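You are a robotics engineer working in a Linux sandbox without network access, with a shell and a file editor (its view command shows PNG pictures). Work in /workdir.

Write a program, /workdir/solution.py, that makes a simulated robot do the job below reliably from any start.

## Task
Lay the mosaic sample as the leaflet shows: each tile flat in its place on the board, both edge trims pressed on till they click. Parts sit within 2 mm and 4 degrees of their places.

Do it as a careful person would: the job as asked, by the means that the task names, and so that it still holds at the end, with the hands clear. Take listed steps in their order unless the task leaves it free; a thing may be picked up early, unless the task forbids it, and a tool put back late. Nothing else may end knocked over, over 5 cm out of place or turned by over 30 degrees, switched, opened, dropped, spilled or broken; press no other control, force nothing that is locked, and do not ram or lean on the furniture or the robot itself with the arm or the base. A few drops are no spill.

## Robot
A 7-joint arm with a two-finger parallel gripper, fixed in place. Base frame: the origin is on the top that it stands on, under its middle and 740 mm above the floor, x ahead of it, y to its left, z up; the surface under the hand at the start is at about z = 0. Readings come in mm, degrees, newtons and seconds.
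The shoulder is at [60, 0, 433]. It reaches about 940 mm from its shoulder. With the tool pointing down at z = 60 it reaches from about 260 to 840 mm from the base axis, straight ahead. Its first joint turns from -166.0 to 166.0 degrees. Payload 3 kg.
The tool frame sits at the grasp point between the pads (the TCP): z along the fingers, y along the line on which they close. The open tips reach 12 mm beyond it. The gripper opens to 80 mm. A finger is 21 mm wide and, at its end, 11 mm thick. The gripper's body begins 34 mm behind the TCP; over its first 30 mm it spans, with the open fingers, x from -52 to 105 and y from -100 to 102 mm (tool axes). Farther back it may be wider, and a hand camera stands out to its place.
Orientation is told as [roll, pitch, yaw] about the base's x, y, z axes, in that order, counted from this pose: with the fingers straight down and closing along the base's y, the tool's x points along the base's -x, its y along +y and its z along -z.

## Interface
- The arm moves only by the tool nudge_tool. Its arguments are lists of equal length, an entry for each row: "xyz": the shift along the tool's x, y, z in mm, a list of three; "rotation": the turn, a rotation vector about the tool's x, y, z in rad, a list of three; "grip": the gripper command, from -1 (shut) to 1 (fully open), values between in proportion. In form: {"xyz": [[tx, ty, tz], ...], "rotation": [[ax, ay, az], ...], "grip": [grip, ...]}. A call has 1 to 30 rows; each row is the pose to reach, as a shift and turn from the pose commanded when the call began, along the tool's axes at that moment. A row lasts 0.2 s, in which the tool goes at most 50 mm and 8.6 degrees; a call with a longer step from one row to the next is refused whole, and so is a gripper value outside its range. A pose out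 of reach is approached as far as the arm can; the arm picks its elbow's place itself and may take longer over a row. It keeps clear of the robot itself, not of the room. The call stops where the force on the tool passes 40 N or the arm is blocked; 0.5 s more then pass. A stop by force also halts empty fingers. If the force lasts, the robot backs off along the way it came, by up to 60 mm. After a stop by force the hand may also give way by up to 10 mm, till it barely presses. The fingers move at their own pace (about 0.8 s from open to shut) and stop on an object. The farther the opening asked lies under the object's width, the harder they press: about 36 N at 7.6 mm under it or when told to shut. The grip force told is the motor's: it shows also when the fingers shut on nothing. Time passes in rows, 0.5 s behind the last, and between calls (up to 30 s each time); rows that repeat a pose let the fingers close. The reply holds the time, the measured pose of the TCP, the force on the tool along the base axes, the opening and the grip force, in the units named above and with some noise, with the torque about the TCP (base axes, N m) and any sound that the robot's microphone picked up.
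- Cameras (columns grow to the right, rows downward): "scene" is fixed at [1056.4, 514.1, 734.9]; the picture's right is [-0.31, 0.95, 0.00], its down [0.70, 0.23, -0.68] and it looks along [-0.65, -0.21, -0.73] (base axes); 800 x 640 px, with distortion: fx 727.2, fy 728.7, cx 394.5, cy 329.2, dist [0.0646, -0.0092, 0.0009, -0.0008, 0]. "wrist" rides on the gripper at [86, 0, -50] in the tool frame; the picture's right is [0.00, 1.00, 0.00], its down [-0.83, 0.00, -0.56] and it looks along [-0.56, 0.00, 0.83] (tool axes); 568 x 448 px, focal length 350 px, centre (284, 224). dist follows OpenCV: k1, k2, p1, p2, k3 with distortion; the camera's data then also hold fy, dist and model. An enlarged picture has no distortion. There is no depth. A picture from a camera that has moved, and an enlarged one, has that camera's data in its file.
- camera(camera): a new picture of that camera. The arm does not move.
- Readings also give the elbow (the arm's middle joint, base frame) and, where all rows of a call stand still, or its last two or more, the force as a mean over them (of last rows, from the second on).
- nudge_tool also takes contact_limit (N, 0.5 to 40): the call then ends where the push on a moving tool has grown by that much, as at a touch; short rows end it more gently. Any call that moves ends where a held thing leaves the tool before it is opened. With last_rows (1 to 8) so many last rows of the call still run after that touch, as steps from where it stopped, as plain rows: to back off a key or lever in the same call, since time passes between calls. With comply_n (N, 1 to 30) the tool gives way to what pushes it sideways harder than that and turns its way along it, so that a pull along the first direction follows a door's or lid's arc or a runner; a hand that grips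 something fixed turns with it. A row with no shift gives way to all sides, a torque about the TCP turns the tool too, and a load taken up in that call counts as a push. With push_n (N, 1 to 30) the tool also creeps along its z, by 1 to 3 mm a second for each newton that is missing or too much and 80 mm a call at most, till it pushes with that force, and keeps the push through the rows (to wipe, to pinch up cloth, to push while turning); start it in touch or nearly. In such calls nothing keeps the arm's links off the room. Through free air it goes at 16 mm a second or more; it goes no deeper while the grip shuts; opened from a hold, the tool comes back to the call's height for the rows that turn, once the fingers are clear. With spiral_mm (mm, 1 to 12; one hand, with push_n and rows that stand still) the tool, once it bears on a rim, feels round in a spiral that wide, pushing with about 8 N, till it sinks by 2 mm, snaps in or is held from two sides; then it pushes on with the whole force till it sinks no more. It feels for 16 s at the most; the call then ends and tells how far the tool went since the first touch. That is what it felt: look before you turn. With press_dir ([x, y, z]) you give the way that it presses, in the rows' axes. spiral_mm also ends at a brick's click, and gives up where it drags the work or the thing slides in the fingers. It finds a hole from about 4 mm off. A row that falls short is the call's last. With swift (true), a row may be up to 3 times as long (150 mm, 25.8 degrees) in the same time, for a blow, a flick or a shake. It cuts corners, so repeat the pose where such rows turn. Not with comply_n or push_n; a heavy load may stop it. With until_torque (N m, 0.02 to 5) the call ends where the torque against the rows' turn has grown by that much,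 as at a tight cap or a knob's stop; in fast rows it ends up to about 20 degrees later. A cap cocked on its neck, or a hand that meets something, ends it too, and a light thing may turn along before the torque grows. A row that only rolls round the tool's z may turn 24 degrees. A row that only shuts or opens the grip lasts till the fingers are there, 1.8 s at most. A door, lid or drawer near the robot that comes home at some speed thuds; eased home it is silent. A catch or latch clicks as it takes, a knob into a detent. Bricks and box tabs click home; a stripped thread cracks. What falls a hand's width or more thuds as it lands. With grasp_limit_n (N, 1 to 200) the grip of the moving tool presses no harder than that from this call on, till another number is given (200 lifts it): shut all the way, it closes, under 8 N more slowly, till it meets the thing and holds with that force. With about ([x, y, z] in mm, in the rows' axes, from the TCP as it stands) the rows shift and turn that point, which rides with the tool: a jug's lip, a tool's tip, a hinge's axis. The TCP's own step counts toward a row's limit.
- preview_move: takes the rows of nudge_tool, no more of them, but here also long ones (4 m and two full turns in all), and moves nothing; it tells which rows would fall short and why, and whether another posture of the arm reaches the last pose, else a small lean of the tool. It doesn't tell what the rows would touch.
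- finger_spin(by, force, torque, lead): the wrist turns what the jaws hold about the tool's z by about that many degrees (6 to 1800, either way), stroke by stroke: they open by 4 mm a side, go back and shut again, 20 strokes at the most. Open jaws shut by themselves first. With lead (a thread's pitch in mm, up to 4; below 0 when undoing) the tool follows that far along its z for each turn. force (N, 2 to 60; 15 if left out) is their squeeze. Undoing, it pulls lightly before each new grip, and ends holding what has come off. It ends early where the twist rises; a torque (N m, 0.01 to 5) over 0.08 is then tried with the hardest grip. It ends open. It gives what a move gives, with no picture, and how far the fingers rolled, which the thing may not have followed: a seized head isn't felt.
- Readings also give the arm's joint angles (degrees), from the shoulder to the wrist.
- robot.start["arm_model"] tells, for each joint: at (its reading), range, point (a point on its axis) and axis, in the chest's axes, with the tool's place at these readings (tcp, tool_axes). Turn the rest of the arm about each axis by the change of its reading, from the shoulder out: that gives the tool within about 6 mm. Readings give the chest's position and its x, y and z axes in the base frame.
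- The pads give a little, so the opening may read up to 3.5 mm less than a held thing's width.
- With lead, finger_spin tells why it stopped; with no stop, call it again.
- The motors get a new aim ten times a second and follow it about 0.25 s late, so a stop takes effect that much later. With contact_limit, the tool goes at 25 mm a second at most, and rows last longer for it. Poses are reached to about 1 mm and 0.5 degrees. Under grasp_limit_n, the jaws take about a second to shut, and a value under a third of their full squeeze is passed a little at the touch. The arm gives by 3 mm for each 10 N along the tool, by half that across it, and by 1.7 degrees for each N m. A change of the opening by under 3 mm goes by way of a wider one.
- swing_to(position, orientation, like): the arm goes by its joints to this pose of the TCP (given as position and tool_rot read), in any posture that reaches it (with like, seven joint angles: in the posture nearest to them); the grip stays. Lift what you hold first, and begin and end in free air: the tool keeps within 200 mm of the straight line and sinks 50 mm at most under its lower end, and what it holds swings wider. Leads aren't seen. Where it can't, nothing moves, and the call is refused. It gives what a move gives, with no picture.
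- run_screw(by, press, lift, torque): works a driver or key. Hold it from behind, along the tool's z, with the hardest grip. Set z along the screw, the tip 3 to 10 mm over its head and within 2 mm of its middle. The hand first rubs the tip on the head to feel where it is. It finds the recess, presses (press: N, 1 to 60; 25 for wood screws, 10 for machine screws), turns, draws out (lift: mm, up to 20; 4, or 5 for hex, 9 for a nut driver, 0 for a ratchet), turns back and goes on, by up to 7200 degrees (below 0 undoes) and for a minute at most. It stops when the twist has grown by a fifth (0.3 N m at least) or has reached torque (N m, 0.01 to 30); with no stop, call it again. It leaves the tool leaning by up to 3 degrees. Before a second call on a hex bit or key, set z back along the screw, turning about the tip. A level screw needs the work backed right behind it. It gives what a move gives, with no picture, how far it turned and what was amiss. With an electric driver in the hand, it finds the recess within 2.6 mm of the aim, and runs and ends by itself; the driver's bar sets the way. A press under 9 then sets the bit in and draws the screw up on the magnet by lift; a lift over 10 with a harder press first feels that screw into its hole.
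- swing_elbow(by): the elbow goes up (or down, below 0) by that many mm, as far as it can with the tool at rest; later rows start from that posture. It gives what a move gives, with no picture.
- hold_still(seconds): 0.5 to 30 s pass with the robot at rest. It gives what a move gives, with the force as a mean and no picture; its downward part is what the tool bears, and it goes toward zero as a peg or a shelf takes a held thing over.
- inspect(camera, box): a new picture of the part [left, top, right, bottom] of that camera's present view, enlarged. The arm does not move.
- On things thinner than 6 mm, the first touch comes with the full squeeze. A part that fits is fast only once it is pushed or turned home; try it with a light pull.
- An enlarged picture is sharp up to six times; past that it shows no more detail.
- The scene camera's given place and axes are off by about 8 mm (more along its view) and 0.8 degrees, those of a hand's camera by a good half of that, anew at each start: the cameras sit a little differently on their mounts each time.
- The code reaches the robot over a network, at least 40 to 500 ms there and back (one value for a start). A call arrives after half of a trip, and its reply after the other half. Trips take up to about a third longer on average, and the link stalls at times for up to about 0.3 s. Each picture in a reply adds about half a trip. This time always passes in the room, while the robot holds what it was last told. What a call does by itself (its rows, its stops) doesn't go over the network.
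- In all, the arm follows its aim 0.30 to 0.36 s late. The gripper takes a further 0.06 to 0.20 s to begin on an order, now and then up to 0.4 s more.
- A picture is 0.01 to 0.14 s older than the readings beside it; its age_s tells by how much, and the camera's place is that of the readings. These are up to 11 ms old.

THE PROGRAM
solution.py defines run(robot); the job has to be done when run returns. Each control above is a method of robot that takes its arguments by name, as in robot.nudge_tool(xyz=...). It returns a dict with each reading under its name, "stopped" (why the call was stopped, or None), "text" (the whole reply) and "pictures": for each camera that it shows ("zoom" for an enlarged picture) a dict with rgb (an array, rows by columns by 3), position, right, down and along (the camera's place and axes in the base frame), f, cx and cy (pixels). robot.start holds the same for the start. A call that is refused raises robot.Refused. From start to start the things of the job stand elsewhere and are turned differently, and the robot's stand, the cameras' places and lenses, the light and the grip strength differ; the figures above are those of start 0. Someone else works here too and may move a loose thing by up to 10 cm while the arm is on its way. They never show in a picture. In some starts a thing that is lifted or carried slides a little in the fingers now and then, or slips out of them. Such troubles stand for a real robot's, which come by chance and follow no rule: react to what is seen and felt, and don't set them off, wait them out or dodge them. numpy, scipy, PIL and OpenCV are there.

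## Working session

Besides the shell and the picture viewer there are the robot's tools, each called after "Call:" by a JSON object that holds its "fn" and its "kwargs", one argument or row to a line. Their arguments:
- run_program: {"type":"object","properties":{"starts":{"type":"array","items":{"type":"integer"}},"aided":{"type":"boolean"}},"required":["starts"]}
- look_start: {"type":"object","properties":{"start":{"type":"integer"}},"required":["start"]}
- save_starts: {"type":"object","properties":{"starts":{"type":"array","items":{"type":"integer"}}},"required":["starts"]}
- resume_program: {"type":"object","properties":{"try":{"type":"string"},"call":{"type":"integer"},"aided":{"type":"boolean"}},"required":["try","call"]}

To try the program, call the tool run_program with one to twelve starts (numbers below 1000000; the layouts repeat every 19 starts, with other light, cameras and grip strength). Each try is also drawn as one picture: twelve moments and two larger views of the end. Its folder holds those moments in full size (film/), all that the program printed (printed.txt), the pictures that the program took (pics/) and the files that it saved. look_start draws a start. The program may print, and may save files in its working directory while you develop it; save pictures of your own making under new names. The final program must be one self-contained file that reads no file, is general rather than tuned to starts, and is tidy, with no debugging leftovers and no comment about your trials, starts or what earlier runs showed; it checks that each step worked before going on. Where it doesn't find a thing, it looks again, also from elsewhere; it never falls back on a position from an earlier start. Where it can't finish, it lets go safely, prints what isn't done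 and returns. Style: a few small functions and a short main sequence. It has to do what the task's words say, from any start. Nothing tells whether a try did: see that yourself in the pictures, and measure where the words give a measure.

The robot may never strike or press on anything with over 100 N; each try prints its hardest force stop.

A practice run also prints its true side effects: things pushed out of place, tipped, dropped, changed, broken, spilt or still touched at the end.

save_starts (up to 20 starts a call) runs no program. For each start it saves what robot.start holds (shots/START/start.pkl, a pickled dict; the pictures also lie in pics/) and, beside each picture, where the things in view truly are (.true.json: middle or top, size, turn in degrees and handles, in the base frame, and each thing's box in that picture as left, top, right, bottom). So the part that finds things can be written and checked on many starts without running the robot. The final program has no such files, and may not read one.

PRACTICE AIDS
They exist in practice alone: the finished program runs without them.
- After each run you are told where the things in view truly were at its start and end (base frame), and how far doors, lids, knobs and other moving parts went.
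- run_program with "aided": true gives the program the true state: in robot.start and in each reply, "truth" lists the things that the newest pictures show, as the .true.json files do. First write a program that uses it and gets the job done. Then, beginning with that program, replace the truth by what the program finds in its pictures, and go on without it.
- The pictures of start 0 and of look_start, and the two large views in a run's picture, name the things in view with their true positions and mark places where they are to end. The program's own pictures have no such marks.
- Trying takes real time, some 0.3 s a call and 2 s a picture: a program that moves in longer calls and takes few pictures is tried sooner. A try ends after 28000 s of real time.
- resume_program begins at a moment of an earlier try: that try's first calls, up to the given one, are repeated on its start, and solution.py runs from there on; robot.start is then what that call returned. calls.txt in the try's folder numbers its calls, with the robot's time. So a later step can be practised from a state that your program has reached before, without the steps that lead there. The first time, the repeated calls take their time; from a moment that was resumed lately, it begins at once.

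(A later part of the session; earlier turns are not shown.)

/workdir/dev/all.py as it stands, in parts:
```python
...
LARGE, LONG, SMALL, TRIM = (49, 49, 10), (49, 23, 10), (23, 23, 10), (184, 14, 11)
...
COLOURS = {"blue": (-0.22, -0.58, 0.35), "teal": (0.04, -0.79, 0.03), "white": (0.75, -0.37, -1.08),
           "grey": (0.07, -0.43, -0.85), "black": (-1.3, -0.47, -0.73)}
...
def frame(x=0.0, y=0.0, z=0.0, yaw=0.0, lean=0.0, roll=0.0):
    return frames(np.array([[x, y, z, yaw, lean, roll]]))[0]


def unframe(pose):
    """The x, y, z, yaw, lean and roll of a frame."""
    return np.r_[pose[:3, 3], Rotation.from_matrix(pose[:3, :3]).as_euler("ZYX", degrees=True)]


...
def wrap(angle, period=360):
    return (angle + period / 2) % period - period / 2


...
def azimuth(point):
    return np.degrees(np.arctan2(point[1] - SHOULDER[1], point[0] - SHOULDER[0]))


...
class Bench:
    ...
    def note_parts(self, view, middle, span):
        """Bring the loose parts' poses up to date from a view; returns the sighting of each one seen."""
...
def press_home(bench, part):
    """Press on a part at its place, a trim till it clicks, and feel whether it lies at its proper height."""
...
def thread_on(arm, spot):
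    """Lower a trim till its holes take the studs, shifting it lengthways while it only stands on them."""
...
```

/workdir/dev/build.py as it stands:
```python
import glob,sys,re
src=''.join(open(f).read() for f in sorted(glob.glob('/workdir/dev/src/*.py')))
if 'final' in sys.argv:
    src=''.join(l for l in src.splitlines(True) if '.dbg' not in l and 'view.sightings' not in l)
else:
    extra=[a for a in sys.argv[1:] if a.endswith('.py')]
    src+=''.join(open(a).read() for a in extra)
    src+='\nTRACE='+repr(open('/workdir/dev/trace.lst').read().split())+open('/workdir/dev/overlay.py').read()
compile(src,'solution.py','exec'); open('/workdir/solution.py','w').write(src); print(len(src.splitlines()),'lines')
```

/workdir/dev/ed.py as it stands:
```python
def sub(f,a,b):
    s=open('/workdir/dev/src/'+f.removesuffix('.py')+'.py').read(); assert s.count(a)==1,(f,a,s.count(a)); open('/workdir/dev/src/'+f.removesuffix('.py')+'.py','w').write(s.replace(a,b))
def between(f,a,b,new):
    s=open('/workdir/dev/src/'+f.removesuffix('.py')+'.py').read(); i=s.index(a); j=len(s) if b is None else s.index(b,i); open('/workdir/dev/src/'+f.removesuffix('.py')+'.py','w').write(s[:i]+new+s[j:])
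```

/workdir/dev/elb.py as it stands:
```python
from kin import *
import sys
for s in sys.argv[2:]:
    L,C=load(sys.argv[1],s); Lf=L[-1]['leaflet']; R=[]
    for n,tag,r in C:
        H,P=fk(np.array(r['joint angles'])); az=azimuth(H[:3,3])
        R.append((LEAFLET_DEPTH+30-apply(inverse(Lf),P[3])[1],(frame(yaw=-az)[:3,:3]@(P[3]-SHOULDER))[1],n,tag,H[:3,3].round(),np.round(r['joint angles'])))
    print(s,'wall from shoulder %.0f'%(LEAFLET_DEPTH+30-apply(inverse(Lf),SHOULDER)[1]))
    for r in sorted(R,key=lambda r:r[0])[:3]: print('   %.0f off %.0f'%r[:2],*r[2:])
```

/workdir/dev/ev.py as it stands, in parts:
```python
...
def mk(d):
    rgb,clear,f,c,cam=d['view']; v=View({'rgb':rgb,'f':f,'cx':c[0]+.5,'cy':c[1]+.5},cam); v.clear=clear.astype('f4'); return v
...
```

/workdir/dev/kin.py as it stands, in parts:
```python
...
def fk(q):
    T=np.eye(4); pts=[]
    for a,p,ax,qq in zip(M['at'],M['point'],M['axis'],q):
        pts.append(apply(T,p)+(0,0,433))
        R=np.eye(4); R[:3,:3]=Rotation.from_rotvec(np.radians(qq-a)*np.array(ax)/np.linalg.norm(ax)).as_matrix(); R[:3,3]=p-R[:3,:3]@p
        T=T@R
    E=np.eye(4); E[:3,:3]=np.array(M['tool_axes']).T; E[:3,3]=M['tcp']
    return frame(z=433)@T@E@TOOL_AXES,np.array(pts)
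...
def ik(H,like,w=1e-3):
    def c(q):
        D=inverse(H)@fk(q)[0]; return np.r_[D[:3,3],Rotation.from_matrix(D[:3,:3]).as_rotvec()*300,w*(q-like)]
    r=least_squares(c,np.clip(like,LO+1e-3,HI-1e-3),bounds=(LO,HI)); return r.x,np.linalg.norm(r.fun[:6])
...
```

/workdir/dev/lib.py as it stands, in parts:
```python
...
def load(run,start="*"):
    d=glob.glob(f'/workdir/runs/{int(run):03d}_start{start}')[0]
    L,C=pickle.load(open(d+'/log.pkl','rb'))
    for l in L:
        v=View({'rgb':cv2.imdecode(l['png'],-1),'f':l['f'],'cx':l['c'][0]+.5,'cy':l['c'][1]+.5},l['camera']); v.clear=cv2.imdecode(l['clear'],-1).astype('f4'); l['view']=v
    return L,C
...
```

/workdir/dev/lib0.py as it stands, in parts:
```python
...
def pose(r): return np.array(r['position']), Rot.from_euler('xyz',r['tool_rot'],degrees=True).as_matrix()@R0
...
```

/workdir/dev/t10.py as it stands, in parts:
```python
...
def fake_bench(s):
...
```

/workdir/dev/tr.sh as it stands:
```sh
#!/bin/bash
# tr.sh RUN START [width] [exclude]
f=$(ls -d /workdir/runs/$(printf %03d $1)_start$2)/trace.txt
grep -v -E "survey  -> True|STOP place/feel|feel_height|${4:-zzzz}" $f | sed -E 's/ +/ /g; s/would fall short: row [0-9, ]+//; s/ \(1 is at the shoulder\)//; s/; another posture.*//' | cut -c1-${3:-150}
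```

```bash
cd /workdir/dev; python3 - <<'E'
from ed import *
between('80_bench','        colour = 1 if part.size == TRIM',None,'''        if seen.size != part.size:
            return 100.0
        colour = 1 if part.size == TRIM else np.linalg.norm((seen.colour - COLOURS[part.colour]) / (0.22, 0.07, 0.35))
        moved = 100 if part.pose is None else np.linalg.norm(part.pose[:2, 3] - seen.pose[:2, 3])
        if moved < 25 and seen.score > 0.65:
            return (colour if part.dropped else min(colour, 1.8)) + moved / 50
        if moved < 180 and seen.score > (0.65 if part.dropped else 0.78) and seen.whole:
            doubt = sum(np.linalg.norm(point - seen.pose[:2, 3]) < 25 for point in self.searched)
            return colour + 2 + 5 * (1 - seen.score) + 2 * doubt
        return 100.0
''')
E
cat > ev2.py <<'E'
from ev import *
from t10 import fake_bench
def two(d):
    s=int(d['tag'][1:]); b=fake_bench(s%19)
    for p in b.parts: p.pose=None
    b.note_parts(mk(d),b.middle,540); out=[]
    for i,p in enumerate(b.parts):
        c=[d['parts'][i]] if i<10 else d['parts'][10:]
        if p.pose is None: out.append(f'none:{i}')
        elif min(np.linalg.norm(p.pose[:2,3]-q[1][:2,3]) for q in c)>20: out.append(f'WRONG:{i}@{p.pose[:2,3].round()}')
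    return s,out
if __name__=='__main__':
    cv2.setNumThreads(1)
    print([r for r in Pool(2).map(two,pickle.load(open('ds_scene.pkl','rb'))) if r[1]])
E
time python3 ev2.py; python3 -m pyflakes all.py 2>&1 | head -5; python3 build.py
```

```text
[(2, ['none:11']), (6, ['none:4', 'none:11']), (10, ['none:11']), (12, ['none:11']), (14, ['none:7']), (16, ['none:0']), (17, ['none:4']), (21, ['none:2']), (25, ['none:11']), (26, ['none:1']), (28, ['none:11']), (33, ['none:7']), (35, ['none:0']), (43, ['none:2', 'none:11']), (45, ['none:11']), (50, ['none:11']), (52, ['none:7']), (54, ['none:2', 'none:11'])]
python3.13: No module named pyflakes
1536 lines
real	2m4.521s
user	3m47.334s
sys	0m3.823s
```

Call:
{"fn": "run_program", "kwargs": {
  "starts": [19,22,23,24,25,26,27,35],
  "aided": true
}}

```text
start 19: the program ran to its end; ended at 242 s after 282 calls; force stops 0; side effects: none; picture: runs/024_start19/film.png
truly, at the start (base frame, mm): sample board middle [448.0, 270.0, 11.0], turned -134.0 degrees; large mosaic tile middle [603.0, 480.0, 5.0], turned 135.0 degrees; long mosaic tile middle [624.0, 313.0, 5.0], turned 148.0 degrees; small mosaic tile middle [551.0, 418.0, 5.0], turned -131.0 degrees; long mosaic tile middle [235.0, 47.0, 5.0], turned 155.0 degrees; long mosaic tile middle [654.0, 433.0, 5.0], turned 74.0 degrees; large mosaic tile middle [303.0, 117.0, 5.0], turned -121.0 degrees; long mosaic tile middle [353.0, 30.0, 5.0], turned 173.0 degrees; small mosaic tile middle [434.0, 463.0, 5.0], turned 3.0 degrees; small mosaic tile middle [570.0, 632.0, 5.0], turned 76.0 degrees; long mosaic tile middle [513.0, 480.0, 5.0], turned 37.0 degrees; edge trim middle [407.0, 533.0, 6.0], turned 45.0 degrees; edge trim middle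 [338.0, 323.0, 6.0], turned 40.0 degrees; leaflet middle [258.0, 592.0, 133.0], turned 41.0 degrees
truly, at the end (base frame, mm): sample board middle [448.0, 270.0, 11.0], turned -134.0 degrees; large mosaic tile middle [495.0, 300.0, 21.0], turned 46.0 degrees; long mosaic tile middle [467.0, 326.0, 21.0], turned -134.0 degrees; small mosaic tile middle [551.0, 418.0, 5.0], turned -131.0 degrees; long mosaic tile middle [235.0, 46.0, 5.0], turned 154.0 degrees; long mosaic tile middle [654.0, 433.0, 5.0], turned 74.0 degrees; large mosaic tile middle [383.0, 96.0, 5.0], turned -124.0 degrees; long mosaic tile middle [353.0, 30.0, 5.0], turned 173.0 degrees; small mosaic tile middle [434.0, 463.0, 5.0], turned 3.0 degrees; small mosaic tile middle [570.0, 632.0, 5.0], turned 76.0 degrees; long mosaic tile middle [513.0, 480.0, 5.0], turned 37.0 degrees; edge trim middle [407.0, 533.0, 6.0], turned 45.0 degrees; edge trim middle [338.0, 323.0, 6.0], turned 40.0 degrees
TROUBLE there is no room to put the teal long tile down
Stopped: there is no room to put the teal long tile down
Not laid: teal long tile, black small tile, white large tile, grey long tile, blue small tile, black long tile, blue long tile, teal small tile, gold edge trim, gold edge trim
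calls 282 pics 25 real 236 cpu 44

start 22: the simulator could not run this start; take another

start 23: the program ran to its end; ended at 1143 s after 714 calls; force stops 0; side effects: none; picture: runs/024_start23/film.png
truly, at the start (base frame, mm): sample board middle [518.0, -291.0, 11.0], turned -101.0 degrees; large mosaic tile middle [786.0, -361.0, 5.0], turned -7.0 degrees; long mosaic tile middle [104.0, -240.0, 5.0], turned 106.0 degrees; small mosaic tile middle [639.0, -165.0, 5.0], turned 90.0 degrees; long mosaic tile middle [301.0, -377.0, 5.0], turned 19.0 degrees; long mosaic tile middle [702.0, -239.0, 5.0], turned 29.0 degrees; large mosaic tile middle [350.0, -250.0, 5.0], turned -117.0 degrees; long mosaic tile middle [228.0, -215.0, 5.0], turned 4.0 degrees; small mosaic tile middle [175.0, -170.0, 5.0], turned 125.0 degrees; small mosaic tile middle [702.0, -178.0, 5.0], turned -33.0 degrees; long mosaic tile middle [778.0, -194.0, 5.0], turned 152.0 degrees; edge trim middle [630.0, -97.0, 6.0], turned -158.0 degrees; edge trim middle [430.0, -102.0, 6.0], turned -28.0 degrees; leaflet middle [462.0, 83.0, 133.0], turned -2.0 degrees
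truly, at the end (base frame, mm): sample board middle [518.0, -291.0, 11.0], turned -101.0 degrees; large mosaic tile middle [541.0, -242.0, 21.0], turned -100.0 degrees; long mosaic tile middle [502.0, -234.0, 21.0], turned 79.0 degrees; small mosaic tile middle [546.0, -283.0, 21.0], turned 79.0 degrees; long mosaic tile middle [508.0, -275.0, 21.0], turned -11.0 degrees; long mosaic tile middle [539.0, -321.0, 21.0], turned -101.0 degrees; large mosaic tile middle [501.0, -313.0, 21.0], turned 169.0 degrees; long mosaic tile middle [519.0, -357.0, 21.0], turned -11.0 degrees; small mosaic tile middle [481.0, -350.0, 21.0], turned 79.0 degrees; small mosaic tile middle [527.0, -385.0, 21.0], turned -102.0 degrees; long mosaic tile middle [488.0, -378.0, 21.0], turned 169.0 degrees; edge trim middle [563.0, -312.0, 22.0], turned 79.0 degrees; edge trim middle [469.0, -294.0, 22.0], turned -101.0 degrees; leaflet middle [462.0, 83.0, 133.0], turned -2.0 degrees
All tiles and both trims are laid.
calls 714 pics 77 real 624 cpu 43

start 24: the simulator could not run this start; take another

start 25: the program ran to its end; ended at 943 s after 631 calls; force stops 0; side effects: none; picture: runs/024_start25/film.png
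truly, at the start (base frame, mm): sample board middle [512.0, 231.0, 11.0], turned 180.0 degrees; large mosaic tile middle [369.0, 346.0, 5.0], turned -106.0 degrees; long mosaic tile middle [529.0, 81.0, 5.0], turned -61.0 degrees; small mosaic tile middle [242.0, 222.0, 5.0], turned 23.0 degrees; long mosaic tile middle [662.0, 123.0, 5.0], turned 0.0 degrees; long mosaic tile middle [229.0, 26.0, 5.0], turned 125.0 degrees; large mosaic tile middle [770.0, 213.0, 5.0], turned 116.0 degrees; long mosaic tile middle [596.0, 11.0, 5.0], turned 5.0 degrees; small mosaic tile middle [601.0, 128.0, 5.0], turned -30.0 degrees; small mosaic tile middle [301.0, 244.0, 5.0], turned -72.0 degrees; long mosaic tile middle [234.0, 152.0, 5.0], turned 96.0 degrees; edge trim middle [171.0, 173.0, 6.0], turned 89.0 degrees; edge trim middle [383.0, 70.0, 6.0], turned -46.0 degrees; leaflet middle [475.0, -141.0, 133.0], turned -175.0 degrees
truly, at the end (base frame, mm): sample board middle [512.0, 231.0, 11.0], turned 180.0 degrees; large mosaic tile middle [564.0, 218.0, 21.0], turned -90.0 degrees; long mosaic tile middle [565.0, 257.0, 21.0], turned 179.0 degrees; small mosaic tile middle [526.0, 205.0, 21.0], turned -1.0 degrees; long mosaic tile middle [525.0, 244.0, 21.0], turned 90.0 degrees; long mosaic tile middle [487.0, 205.0, 21.0], turned -1.0 degrees; large mosaic tile middle [487.0, 244.0, 21.0], turned 90.0 degrees; long mosaic tile middle [448.0, 218.0, 21.0], turned -90.0 degrees; small mosaic tile middle [448.0, 257.0, 21.0], turned 90.0 degrees; small mosaic tile middle [421.0, 206.0, 21.0], turned -90.0 degrees; long mosaic tile middle [422.0, 245.0, 21.0], turned 90.0 degrees; edge trim middle [160.0, 174.0, 6.0], turned 80.0 degrees; edge trim middle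 [500.0, 279.0, 22.0], turned 0.0 degrees; leaflet middle [475.0, -141.0, 133.0], turned -175.0 degrees
TROUBLE there is no room to put the gold edge trim down
Stopped: there is no room to put the gold edge trim down
Not laid: gold edge trim
calls 631 pics 76 real 609 cpu 90

start 26: the program ran to its end; ended at 1377 s after 1197 calls; force stops 0; side effects: none; picture: runs/024_start26/film.png
truly, at the start (base frame, mm): sample board middle [461.0, 286.0, 11.0], turned 40.0 degrees; large mosaic tile middle [576.0, 413.0, 5.0], turned 96.0 degrees; long mosaic tile middle [185.0, 176.0, 5.0], turned -160.0 degrees; small mosaic tile middle [424.0, 496.0, 5.0], turned -58.0 degrees; long mosaic tile middle [273.0, 74.0, 5.0], turned 77.0 degrees; long mosaic tile middle [471.0, 535.0, 5.0], turned -10.0 degrees; large mosaic tile middle [324.0, 148.0, 5.0], turned 118.0 degrees; long mosaic tile middle [334.0, 407.0, 5.0], turned -141.0 degrees; small mosaic tile middle [252.0, 314.0, 5.0], turned 56.0 degrees; small mosaic tile middle [679.0, 436.0, 5.0], turned -148.0 degrees; long mosaic tile middle [638.0, 529.0, 5.0], turned -126.0 degrees; edge trim middle [385.0, 360.0, 6.0], turned 46.0 degrees; edge trim middle [593.0, 264.0, 6.0], turned 51.0 degrees; leaflet middle [300.0, 619.0, 133.0], turned 46.0 degrees
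truly, at the end (base frame, mm): sample board middle [461.0, 286.0, 11.0], turned 40.0 degrees; large mosaic tile middle [412.0, 262.0, 21.0], turned -50.0 degrees; long mosaic tile middle [437.0, 232.0, 21.0], turned 40.0 degrees; small mosaic tile middle [434.0, 297.0, 21.0], turned -50.0 degrees; long mosaic tile middle [459.0, 267.0, 21.0], turned 130.0 degrees; long mosaic tile middle [464.0, 322.0, 21.0], turned -140.0 degrees; large mosaic tile middle [489.0, 292.0, 21.0], turned -50.0 degrees; long mosaic tile middle [502.0, 337.0, 21.0], turned 130.0 degrees; small mosaic tile middle [527.0, 307.0, 21.0], turned -140.0 degrees; small mosaic tile middle [514.0, 363.0, 21.0], turned -51.0 degrees; long mosaic tile middle [539.0, 334.0, 21.0], turned 130.0 degrees; edge trim middle [440.0, 331.0, 22.0], turned 40.0 degrees; edge trim middle [501.0, 257.0, 22.0], turned 39.0 degrees; leaflet middle [300.0, 619.0, 133.0], turned 46.0 degrees
TROUBLE the board cannot be looked over
TROUBLE the black small tile is nowhere to be seen
All tiles and both trims are laid.
calls 1197 pics 89 real 883 cpu 69

start 27: the program ran to its end; ended at 3094 s after 1435 calls; force stops 0; side effects: none; picture: runs/024_start27/film.png
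truly, at the start (base frame, mm): sample board middle [441.0, 179.0, 11.0], turned 45.0 degrees; large mosaic tile middle [593.0, 319.0, 5.0], turned 132.0 degrees; long mosaic tile middle [176.0, 157.0, 5.0], turned -124.0 degrees; small mosaic tile middle [700.0, 330.0, 5.0], turned 77.0 degrees; long mosaic tile middle [359.0, -4.0, 5.0], turned 131.0 degrees; long mosaic tile middle [488.0, 389.0, 5.0], turned 111.0 degrees; large mosaic tile middle [280.0, 43.0, 5.0], turned 177.0 degrees; long mosaic tile middle [234.0, 217.0, 5.0], turned 117.0 degrees; small mosaic tile middle [285.0, -64.0, 5.0], turned 2.0 degrees; small mosaic tile middle [657.0, 455.0, 5.0], turned 87.0 degrees; long mosaic tile middle [550.0, 566.0, 5.0], turned 39.0 degrees; edge trim middle [393.0, 302.0, 6.0], turned 51.0 degrees; edge trim middle [324.0, 319.0, 6.0], turned 35.0 degrees; leaflet middle [205.0, 482.0, 133.0], turned 52.0 degrees
truly, at the end (base frame, mm): sample board middle [441.0, 179.0, 11.0], turned 45.0 degrees; large mosaic tile middle [394.0, 151.0, 21.0], turned 45.0 degrees; long mosaic tile middle [164.0, 145.0, 5.0], turned -147.0 degrees; small mosaic tile middle [413.0, 187.0, 21.0], turned 45.0 degrees; long mosaic tile middle [440.0, 160.0, 21.0], turned 135.0 degrees; long mosaic tile middle [440.0, 215.0, 21.0], turned -135.0 degrees; large mosaic tile middle [467.0, 188.0, 21.0], turned 45.0 degrees; long mosaic tile middle [477.0, 233.0, 21.0], turned -45.0 degrees; small mosaic tile middle [504.0, 206.0, 21.0], turned -135.0 degrees; small mosaic tile middle [486.0, 261.0, 21.0], turned 135.0 degrees; long mosaic tile middle [514.0, 234.0, 21.0], turned -44.0 degrees; edge trim middle [415.0, 221.0, 22.0], turned 45.0 degrees; edge trim middle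 [483.0, 153.0, 22.0], turned -135.0 degrees; leaflet middle [205.0, 482.0, 133.0], turned 52.0 degrees
TROUBLE the white long tile could not be laid
TROUBLE the white long tile could not be laid
TROUBLE the white long tile could not be laid
Not laid: white long tile
calls 1435 pics 150 real 2258 cpu 691

start 35: the program ran to its end; ended at 1059 s after 741 calls; force stops 1, the hardest at 40 N; side effects: none; picture: runs/024_start35/film.png
truly, at the start (base frame, mm): sample board middle [379.0, -21.0, 11.0], turned 179.0 degrees; large mosaic tile middle [485.0, 253.0, 5.0], turned 73.0 degrees; long mosaic tile middle [222.0, -13.0, 5.0], turned -126.0 degrees; small mosaic tile middle [628.0, 232.0, 5.0], turned 124.0 degrees; long mosaic tile middle [179.0, 125.0, 5.0], turned -175.0 degrees; long mosaic tile middle [639.0, 10.0, 5.0], turned 14.0 degrees; large mosaic tile middle [381.0, 212.0, 5.0], turned -33.0 degrees; long mosaic tile middle [247.0, 225.0, 5.0], turned 32.0 degrees; small mosaic tile middle [249.0, 159.0, 5.0], turned 95.0 degrees; small mosaic tile middle [464.0, 172.0, 5.0], turned -131.0 degrees; long mosaic tile middle [574.0, 155.0, 5.0], turned 171.0 degrees; edge trim middle [421.0, 103.0, 6.0], turned 3.0 degrees; edge trim middle [741.0, 50.0, 6.0], turned 119.0 degrees
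truly, at the end (base frame, mm): sample board middle [379.0, -21.0, 11.0], turned 179.0 degrees; large mosaic tile middle [431.0, -35.0, 21.0], turned -1.0 degrees; long mosaic tile middle [432.0, 4.0, 21.0], turned 179.0 degrees; small mosaic tile middle [392.0, -48.0, 21.0], turned -1.0 degrees; long mosaic tile middle [393.0, -8.0, 21.0], turned 89.0 degrees; long mosaic tile middle [353.0, -46.0, 21.0], turned 179.0 degrees; large mosaic tile middle [354.0, -7.0, 21.0], turned -2.0 degrees; long mosaic tile middle [315.0, -33.0, 21.0], turned 89.0 degrees; small mosaic tile middle [315.0, 6.0, 21.0], turned 88.0 degrees; small mosaic tile middle [289.0, -45.0, 21.0], turned -1.0 degrees; long mosaic tile middle [289.0, -6.0, 21.0], turned 89.0 degrees; edge trim middle [368.0, 27.0, 22.0], turned -1.0 degrees; edge trim middle [366.0, -69.0, 22.0], turned 179.0 degrees; leaflet middle [378.0, 414.0, 133.0], turned 4.0 degrees
All tiles and both trims are laid.
calls 741 pics 79 real 651 cpu 58
```

```bash
cd /workdir/dev; cat > an.sh <<'E'
#!/bin/bash
# only the unusual lines of a trace; runs of previews and failed go's are counted
f=$(ls -d /workdir/runs/$(printf %03d $1)_start$2)/trace.txt
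grep -v -E "survey  -> True|feel_height|=====|sight .*-> True|measure_hold  -> True|pick .*-> True|board_in_place  -> True|press_home.*-> True|find_fixtures|measure_leaflet  -> True|missing \(\)|thread_on.*\(0 |correct_scene|measure_board 1 -> True|STOP set_down the force|${4:-zzzz}" $f | sed -E 's/ +/ /g; s/would fall short: row [0-9, ]+//; s/ \(1 is at the shoulder\)//; s/; another pos.*//' | awk -v w=${3:-130} '/ preview /{p++; if(/body/)b++; else {match($0,/joint [0-9, ]+/); j=substr($0,RSTART,RLENGTH)}; next} / go .*False/{g++; last=$0; next} {if(p||g) print "   (" p+0 " previews, " b+0 " body " j "; " g+0 " go failed" substr(last,1,60) ")"; p=g=b=0; j=last=""; print substr($0,1,w)}'
E
for s in 19 25 35; do echo == $s; ./an.sh 24 $s; done
```

```text
== 19
 30 36 measure_board 1 -> True ([-3.16 -0.93 -0.13 -2.01 3.14 -4.3 0.28 0.2 -0. ] 0.97 8 2) [5.5]
   (135 previews, 118 body joint 4, 6 ; 29 go failed 274 206 go [406.89 226.89 200. 45.6 0. ] -> False )
 274 206 TROUBLE there is no room to put the teal long tile down
 275 206 STOP the force on the tool changed by as much (235.90 45.30 15.80) (-0.10 0.00 0.80) 22.20
== 25
 30 37 measure_board 1 -> True ([-0.17 -0.9 -0.3 1.12 -3.24 -0.47 0.1 -0.2 -0.38] 0.99 8 4) [4.2]
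 39 58 noted 11 missing (gold edge trim)
 42 67 noted 7 missing (gold edge trim)
 43 67 noted 11 missing (gold edge trim)
 46 75 noted 2 missing (gold edge trim)
 47 75 noted 11 missing (gold edge trim)
 310 445 pick grey long tile G[229.9 26.3 14.5 206.9 0. ] o65.5829006283779 -> False 
 315 455 set_down -> None 
 578 840 thread_on [516.23 278.87 58. 179.49 0. ] -> None (1.30 39.70) 
   (7 previews, 5 body joint 4 ; 1 go failed 603 870 go [217.91 171.7 170. 179.7 0. ] -> False )
 608 878 shove gold edge trim -> False 
   (9 previews, 5 body joint 3, 7 ; 1 go failed 613 878 go [173.97 258.11 41.42 95.76 12. ] -> False )
 624 898 pick gold edge trim G[174.8 258.1 17.4 260.8 -12. ] o30.613849775971985 -> False 
   (0 previews, 0 body ; 2 go failed 624 898 go [572.08 230.44 200. 179.7 0. ] -> False )
 624 898 TROUBLE there is no room to put the gold edge trim down
 625 898 STOP the force on the tool changed by as much (174.50 259.50 16.50) (0.10 0.30 0.00) 13.30
== 35
 16 24 swing (-56.70 -25.20 73.90 173.70 62.40 27.50 -40.40)
 33 48 swing (-26.00 1.30 22.20 161.00 -3.40 17.70 -177.20)
 34 49 measure_board 1 -> True ([ 2.97 -1.3 0.26 -3.05 0.93 9.54 -0.25 -0.04 0.07] 0.86 8 3) [5.0]
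 43 66 noted 11 missing (white long tile)
   (7 previews, 7 body ; 1 go failed 65 107 go [221.77 -13.45 38.5 159.4 0. ] -> False )
 71 119 pick white long tile G[221.8 -13.5 16.4 151.9 -12. ] o65.5829006283779 -> False 
 76 129 set_down -> None 
 122 197 swing (9.00 -4.80 -25.60 168.80 -7.80 15.70 -97.70)
 157 246 swing (-62.00 -49.70 85.40 173.80 80.40 50.70 -52.90)
   (4 previews, 0 body joint 3, 7 ; 0 go failed)
 173 278 pick teal long tile G[185.2 126.1 17.4 178. -20. ] o40.87327580536834 -> False 
 178 287 set_down -> None 
   (5 previews, 0 body joint 6, 7 ; 1 go failed 183 287 go [318.6 -21.8 201.3 -1.1 0. ] -> False )
 219 342 swing (6.90 -4.90 -23.20 168.70 -6.60 15.80 -98.90)
 264 406 swing (-61.90 -53.80 86.90 173.70 82.50 54.50 -53.00)
 313 470 swing (5.60 -4.90 -21.90 169.00 -8.40 15.40 -97.20)
   (2 previews, 0 body joint 6 ; 0 go failed)
 404 595 pick black long tile G[247.6 225. 16.4 212.1 12. ] o37.0 -> False 
 409 603 set_down -> None 
```

```bash
cd /workdir/dev; cat > cl.py <<'E'
from lib import *
import sys
L,C=load(sys.argv[1],sys.argv[2])
for c in C:
    if int(sys.argv[3])<=c[0]<=int(sys.argv[4]):
        r=c[2]; print(c[0],c[1][-22:],np.round(r['position']).astype(int).tolist(),'rel %.0f lean %.0f'%(wrap(r['tool_rot'][2]-azimuth(r['position'])-47)+47,r['tool_rot'][1]),np.round(r['joint angles']).astype(int).tolist(),r['gripper_width'],'F%.0f'%np.linalg.norm(r['contact_force']))
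E
./tr.sh 24 19 150 | awk '/===== 2/,0' | head -14; python3 cl.py 24 19 118 140; echo; ./tr.sh 24 25 150 | awk '/===== 11/,0' | head -40;  python3 cl.py 24 25 598 625; grep -B2 -A2 "passed\|40" ../runs/024_start35/trace.txt | grep STOP | grep -v "changed by" | head
```

```text
 112 159 ===== 2 teal long tile [228.4 40.3 10. 153. 0. 0. ]
 113 159 preview row 24, 25 (row 24: the arm would meet the robot's body; short by 19.0 mm and 0.0 degrees; no clear posture re
 114 159 preview row 15 (row 15: the arm would meet the robot's body; short by 16.0 mm and 0.0 degrees; no clear posture reache
 115 159 preview row 26, 27 (row 26: the arm would meet the robot's body; short by 21.0 mm and 0.0 degrees; no clear posture re
 116 159 preview row 17 (row 17: the arm would meet the robot's body; short by 16.0 mm and 0.0 degrees; no clear posture reache
 117 159 preview row 26, 27 (row 26: the arm would meet the robot's body; short by 21.0 mm and 0.0 degrees; no clear posture re
 117 159 go [228.36 40.26 90. 153. 0. ] -> False 
 118 159 preview row 24, 25 (row 24: the arm would meet the robot's body; short by 19.0 mm and 0.0 degrees; no clear posture re
 119 159 preview row 15 (row 15: the arm would meet the robot's body; short by 16.0 mm and 0.0 degrees; no clear posture reache
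 120 159 preview row 26, 27 (row 26: the arm would meet the robot's body; short by 21.0 mm and 0.0 degrees; no clear posture re
 121 159 preview row 17 (row 17: the arm would meet the robot's body; short by 16.0 mm and 0.0 degrees; no clear posture reache
 122 159 preview row 26, 27 (row 26: the arm would meet the robot's body; short by 21.0 mm and 0.0 degrees; no clear posture re
 122 159 go [228.36 40.26 90. 153. 0. ] -> False 
 125 168 go [228.36 40.26 90. 165.6 0. ] -> False 
124 sight/go [301, 116, 90] rel 140 lean 0 [29, 24, -6, 172, -9, -16, -133] 0.1 F1
125 sight/go [260, 72, 91] rel 146 lean -0 [-18, 37, 44, 174, 50, -32, -191] 0.1 F0

 598 870 ===== 11 gold edge trim [172.9 171.9 11. -91.7 0. 0. ]
 599 870 preview row 11, 12 (row 11: the arm would meet the robot's body; short by 27.0 mm and 0.0 degrees
 600 870 preview row 14, 15 (row 14: the arm would meet the robot's body; short by 27.0 mm and 0.0 degrees
 601 870 preview row 15, 16 (row 15: joint 4 at its end; short by 14.0 mm and 0.0 degrees; another postu
 602 870 preview row 13, 14 (row 13: the arm would meet the robot's body; short by 22.0 mm and 0.0 degrees
 603 870 preview row 17, 18 (row 17: joint 4 at its end; short by 13.0 mm and 0.0 degrees; another postu
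 603 870 go [217.91 171.7 170. 179.7 0. ] -> False 
 604 870 preview row 10, 11, 12 (row 10: the arm would meet the robot's body; short by 4.0 mm and 0.0 degrees
 605 870 preview row 13, 14, 15 (row 13: the arm would meet the robot's body; short by 7.0 mm and 0.0 degrees
 608 878 sight gold edge trim -> True (0.95 True None [171.8 173.3 11. 88.3 0. 0. ]) 
 608 878 shove gold edge trim -> False 
 609 878 preview row 19 (row 19: the arm would meet the robot's body; short by 21.0 mm and 0.0 degrees; no clear posture reache
 610 878 preview row 20 (row 20: the arm would meet the robot's body; short by 20.0 mm and 0.0 degrees; no clear posture reache
 611 878 preview row 20 (row 20: the arm would meet the robot's body; short by 20.0 mm and 0.0 degrees; no clear posture reache
 612 878 preview row 25 (row 25: the arm would meet the robot's body; short by 22.0 mm and 0.0 degrees; no clear posture reache
 613 878 preview row 29 (row 29: the arm would meet the robot's body; short by 20.0 mm and 0.0 degrees; no clear posture reache
 613 878 go [173.97 258.11 41.42 95.76 12. ] -> False 
 614 878 preview row 12, 13, 14, 15, 16, 17, 18, 19, 20 (row 12: joint 3, 7 at its end; short by 14.0 mm
 615 878 preview row 15, 16, 17, 18, 19, 20, 21, 22, 23, 24, 25, 26 (row 15: joint 3, 7 at its end; shor
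 616 878 preview row 15, 16, 17, 18, 19, 20, 21, 22, 23 (row 15: joint 3, 7 at its end; short by 14.0 mm
 617 878 preview row 10, 11, 12, 13, 14, 15 (row 10: joint 3, 7 at its end; short by 35.0 mm and 0.0 deg
 624 898 pick gold edge trim G[174.8 258.1 17.4 260.8 -12. ] o30.613849775971985 -> False 
 624 898 go [572.08 230.44 200. 179.7 0. ] -> False 
 624 898 go [572.08 230.44 200. 179.7 0. ] -> False 
 624 898 TROUBLE there is no room to put the gold edge trim down
 625 898 STOP the force on the tool changed by as much (174.50 259.50 16.50) (0.10 0.30 0.00) 13.30
607 sight/go [211, 197, 170] rel 157 lean 0 [-14, -26, 94, 174, 81, 26, -209] 0.0 F1
619 go [176, 259, 41] rel 195 lean -12 [35, 36, 16, 152, -76, 16, -136] 31.0 F0
620 go [176, 259, 41] rel 195 lean -12 [35, 36, 16, 152, -76, 16, -136] 31.0 F1
621 pick [176, 259, 41] rel 195 lean -12 [35, 36, 16, 152, -76, 16, -136] 31.0 F1
622 pick [175, 258, 16] rel 194 lean -12 [39, 41, 12, 148, -81, 14, -130] 31.0 F0
623 pick [175, 259, 16] rel 194 lean -12 [39, 41, 12, 148, -81, 14, -130] 13.3 F1
624 pick [176, 260, 57] rel 195 lean -12 [34, 32, 18, 154, -71, 16, -140] 13.3 F1
625  [174, 260, 16] rel 194 lean -12 [38, 41, 12, 148, -81, 15, -130] 13.3 F0
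 570   813    STOP place/press_home/feel_height the force on the tool passed its limit a (368.10 26.10 39.20) (0.60 0.30 1.30) 0.00
```

```bash
cd /workdir/dev; python3 - <<'E'
from kin import *
def sol(r,z,rel,j5,lean=0):
    H=frame(60+r,0,z,rel,lean); like=np.array([0,25,0,150,j5,15 if j5==0 else -15,-rel-j5])
    return ik(H,like,1e-2)
for z in (15,58,90,130,170,200):
    print('z',z,' | '.join('r%d '%r+' '.join(('%d/%d/%d'%(q[2],q[3],q[5]) if e<1 else '-') for q,e in (sol(r,z,90,0),sol(r,z,90,-150))) for r in (160,200,240,280,320,360,400)))
for r,z in ((300,130),(320,130),(340,130),(320,160)):
  for j5 in (-120,-150):
    q,_=sol(r,z,90,0); q2,e=sol(r,z,90,j5); H=fk(q)[0]
    D=np.array([unframe(fk(q+(q2-q)*k)[0]) for k in np.linspace(0,1,21)])-unframe(H)
    print(r,z,q.round(),q2.round(),'dev',D.min(0).round(),D.max(0).round())
E
```

```text
z 15 r160 - 7/154/17 | r200 - 4/149/11 | r240 0/165/-32 2/143/5 | r280 0/161/-24 0/136/0 | r320 0/156/-18 -3/130/-5 | r360 0/150/-12 -7/122/-11 | r400 0/144/-6 -10/114/-17
z 58 r160 - 6/159/12 | r200 - 3/153/6 | r240 0/171/-26 0/147/1 | r280 0/166/-19 -3/140/-4 | r320 0/160/-12 -7/133/-9 | r360 0/154/-7 -10/125/-15 | r400 0/148/-1 -13/117/-20
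z 90 r160 36/170/23 4/162/6 | r200 33/165/18 1/156/1 | r240 -23/173/-21 -2/150/-2 | r280 0/170/-13 -7/143/-8 | r320 0/164/-7 -10/135/-13 | r360 0/157/-2 -13/127/-18 | r400 0/151/1 -14/119/-23
z 130 r160 32/173/9 0/165/0 | r200 21/169/5 -6/159/-4 | r240 1/166/0 -11/152/-9 | r280 0/173/-4 -13/145/-13 | r320 0/167/0 -14/137/-17 | r360 0/160/3 -15/129/-22 | r400 0/153/7 -16/120/-26
z 170 r160 -91/173/-9 -35/167/-9 | r200 -85/173/-32 -24/160/-12 | r240 - -20/153/-15 | r280 85/172/10 -18/145/-19 | r320 0/169/8 -17/138/-22 | r360 0/162/11 -16/130/-26 | r400 0/155/14 -16/121/-30
z 200 r160 62/173/-20 -117/173/-20 | r200 - -78/161/-18 | r240 - -43/153/-20 | r280 63/173/21 -31/146/-23 | r320 0/170/15 -25/138/-26 | r360 0/163/17 -22/130/-30 | r400 0/156/19 -
300 130 [  0.  12.   0. 170.   0.  -3. -90.] [  18.   26.  -28.  145. -136.  -17.   40.] dev [-0. -0. -1. -0. -5. -8.] [53. 66.  7.  0.  0.  0.]
300 130 [  0.  12.   0. 170.   0.  -3. -90.] [   9.   25.  -14.  141. -157.  -16.   64.] dev [-0. -0. -0. -0. -7. -8.] [51. 93. 12.  1.  0.  0.]
320 130 [  0.  13.   0. 167.   0.  -0. -90.] [  20.   28.  -29.  141. -137.  -20.   43.] dev [ -0.  -0.  -1.  -1.  -5. -10.] [59. 67.  8.  0.  0.  0.]
320 130 [  0.  13.   0. 167.   0.  -0. -90.] [  10.   27.  -15.  137. -158.  -18.   65.] dev [ -0.  -0.  -0.  -0.  -7. -10.] [56. 93. 13.  1.  0.  0.]
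340 130 [  0.  14.   0. 164.   0.   2. -90.] [  21.   30.  -30.  136. -138.  -22.   45.] dev [ -0.  -0.  -2.  -1.  -5. -12.] [66. 68.  9.  1.  1.  0.]
340 130 [  0.  14.   0. 164.   0.   2. -90.] [  10.   29.  -15.  133. -158.  -20.   66.] dev [ -0.  -0.  -0.  -0.  -8. -12.] [63. 93. 14.  1.  0.  0.]
320 160 [  0.   5.   0. 169.  -0.   6. -90.] [  25.   24.  -33.  140. -146.  -23.   52.] dev [ -0.  -0.  -2.  -1.  -6. -14.] [72. 75. 12.  1.  1.  0.]
320 160 [  0.   5.   0. 169.  -0.   6. -90.] [  13.   22.  -17.  138. -163.  -21.   71.] dev [ -0.  -0.  -1.  -0.  -8. -14.] [69. 97. 18.  2.  1.  0.]
```

```bash
cd /workdir/dev; ./an.sh 24 27 | head -32; echo; ./an.sh 24 26 | head -30; echo; ./an.sh 24 23; python3 elb.py 24 23 25 26 35 | cut -c1-140 | awk 'NR%4==1||NR%4==2'
```

```text
 15 20 swing (5.00 -5.40 23.80 169.20 7.90 15.80 -5.00)
 32 42 measure_board 1 -> True ([-0.06 -2.33 -0.51 3.07 3.38 0.31 0.67 0.07 0.18] 0.98 8 4) [5.4]
   (10 previews, 6 body joint 4, 6 ; 2 go failed 55 72 go [170.6 153.84 90. 210. 0. ] -> False )
 65 112 pick white long tile G[186.2 156.7 17.4 176.4 -20. ] o67.9352447854375 -> False 
   (10 previews, 0 body joint 5, 6 ; 2 go failed 75 112 go [380.6 179.34 200. 0. 0. ] -> False )
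 75 112 change_on_board white long tile -> None 
 81 123 fit_freely white long tile [164.3 145.5 10. 33. 0. 0. ] -> [163.6 144.8 8.1 33.3 2.2 -2.2] (0.59 1) 
 81 123 find_dropped white long tile -> None 
 84 127 shove white long tile -> False 
 89 150 swing (-14.60 0.60 43.70 162.20 -1.20 17.20 30.20)
 93 162 shove white long tile -> False 
 98 187 swing (-9.60 0.60 38.60 162.10 -1.30 17.30 30.30)
 102 200 shove white long tile -> False 
 107 224 swing (-4.90 0.50 34.00 162.00 -0.70 17.60 29.70)
 111 237 shove white long tile -> False 
   (0 previews, 0 body ; 1 go failed 114 259 go [380.6 179.34 200. 0. 0. ] -> False )
 118 266 shove white long tile -> False 
 127 301 shove white long tile -> False 
 132 324 swing (-15.40 0.60 44.30 162.20 -1.90 17.20 30.30)
 136 337 shove white long tile -> False 
 141 361 swing (-11.50 0.50 40.50 162.20 -1.70 17.20 30.70)
 145 373 shove white long tile -> False 
 150 397 swing (-3.60 0.70 32.50 162.10 -1.30 17.20 29.90)
 154 410 shove white long tile -> False 
   (0 previews, 0 body ; 1 go failed 157 430 go [380.6 179.34 200. 0. 0. ] -> False )
 161 438 shove white long tile -> False 
 166 459 swing (4.20 0.40 24.40 162.80 0.30 16.40 -27.20)
 170 472 shove white long tile -> False 
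 175 496 swing (-14.60 0.80 43.30 161.90 -2.00 17.70 30.70)
 179 508 shove white long tile -> False 
 184 534 swing (-12.60 0.50 41.50 162.30 -0.80 17.10 29.70)
 188 546 shove white long tile -> False 

 30 39 measure_board 1 -> True ([ 1.33 0.14 -1.13 -3.11 0.03 1.14 0.44 -0.11 -0.06] 1.00 8 3) [4.5]
 37 55 noted 11 missing (blue large tile)
   (10 previews, 10 body ; 2 go failed 54 72 go [183.12 176.54 90. 224.88 0. ] -> False )
 64 100 pick white long tile G[190.5 178. 17.4 192.3 -20. ] o40.87327580536834 -> False 
 69 111 set_down -> None 
   (50 previews, 45 body joint 5, 6 ; 10 go failed 122 114 go [183.7 276.47 38.5 192.24 0. ] -> False )
 129 144 pick white long tile G[183.7 276.5 14.5 19.7 0. ] o40.87327580536834 -> False 
 134 153 set_down -> None 
   (30 previews, 0 body joint 5, 6 ; 6 go failed 282 340 go [470.62 226.88 200. 99.6 0. ] -> False )
 282 340 TROUBLE the board cannot be looked over
   (60 previews, 0 body joint 5, 6 ; 12 go failed 342 340 go [424.62 491.54 90. 9.6 0. ] -> False )
 342 340 sight black small tile -> False 
   (245 previews, 0 body joint 5,; 49 go failed 587 340 go [333. 412.98 300. -45.12 0. ] -> False )
 587 340 TROUBLE the black small tile is nowhere to be seen
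 751 684 pick blue long tile G[637.8 528.4 16.4 234.4 12. ] o37.0 -> False 
 756 693 set_down -> None 
 943 978 press_home black small tile -> False ((-4.40) ) 
1022 1102 change_on_board black small tile -> None 0.23 
1040 1130 sight black small tile -> False 
1045 1138 noted 0 missing (black small tile)
1052 1152 fit_freely black small tile [424.6 493. 10. 36. 0. 0. ] -> [424. 495.9 9.6 32.2 0.5 -1.1] (0.48 2) 
1052 1152 find_dropped black small tile -> None [8.9]

 31 43 measure_board 1 -> True ([-0.41 0.23 0.09 -0.14 -2.59 -1.79 -0.24 0.41 -0.28] 0.98 8 4) [5.3]
 87 149 pick blue large tile G[ 785.5 -361. 17.4 173. 20. ] o63.00000000000001 -> False 
 92 159 set_down -> None 
 310 497 pick blue small tile G[ 175.5 -170.1 16.4 125.2 -12. ] o37.0 -> False 
 315 507 set_down -> None 
 521 823 STOP place/thread_on the force on the tool changed by as much (466.40 -309.30 39.40) (-0.50 0.20 0.40) 13.90
 550 876 shove gold edge trim -> True 
23 wall from shoulder 225
   192 off 35 33 measure_leaflet/go [ 436. -170.  320.] [ -44.  -16.   23.  154.   -6.   37. -105.]
25 wall from shoulder 302
   110 off -205 308 pick [230.  25.  13.] [ -44.   47.   21.  158. -145.   27.  -88.]
26 wall from shoulder 391
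   247 off 51 127 pick [184. 276.  15.] [ 83.  46. -23. 154. -43. -24.  87.]
35 wall from shoulder 518
   200 off 276 275 pick [381. 212.  15.] [-75. -67. 132. 137. 105.  45. -87.]
```

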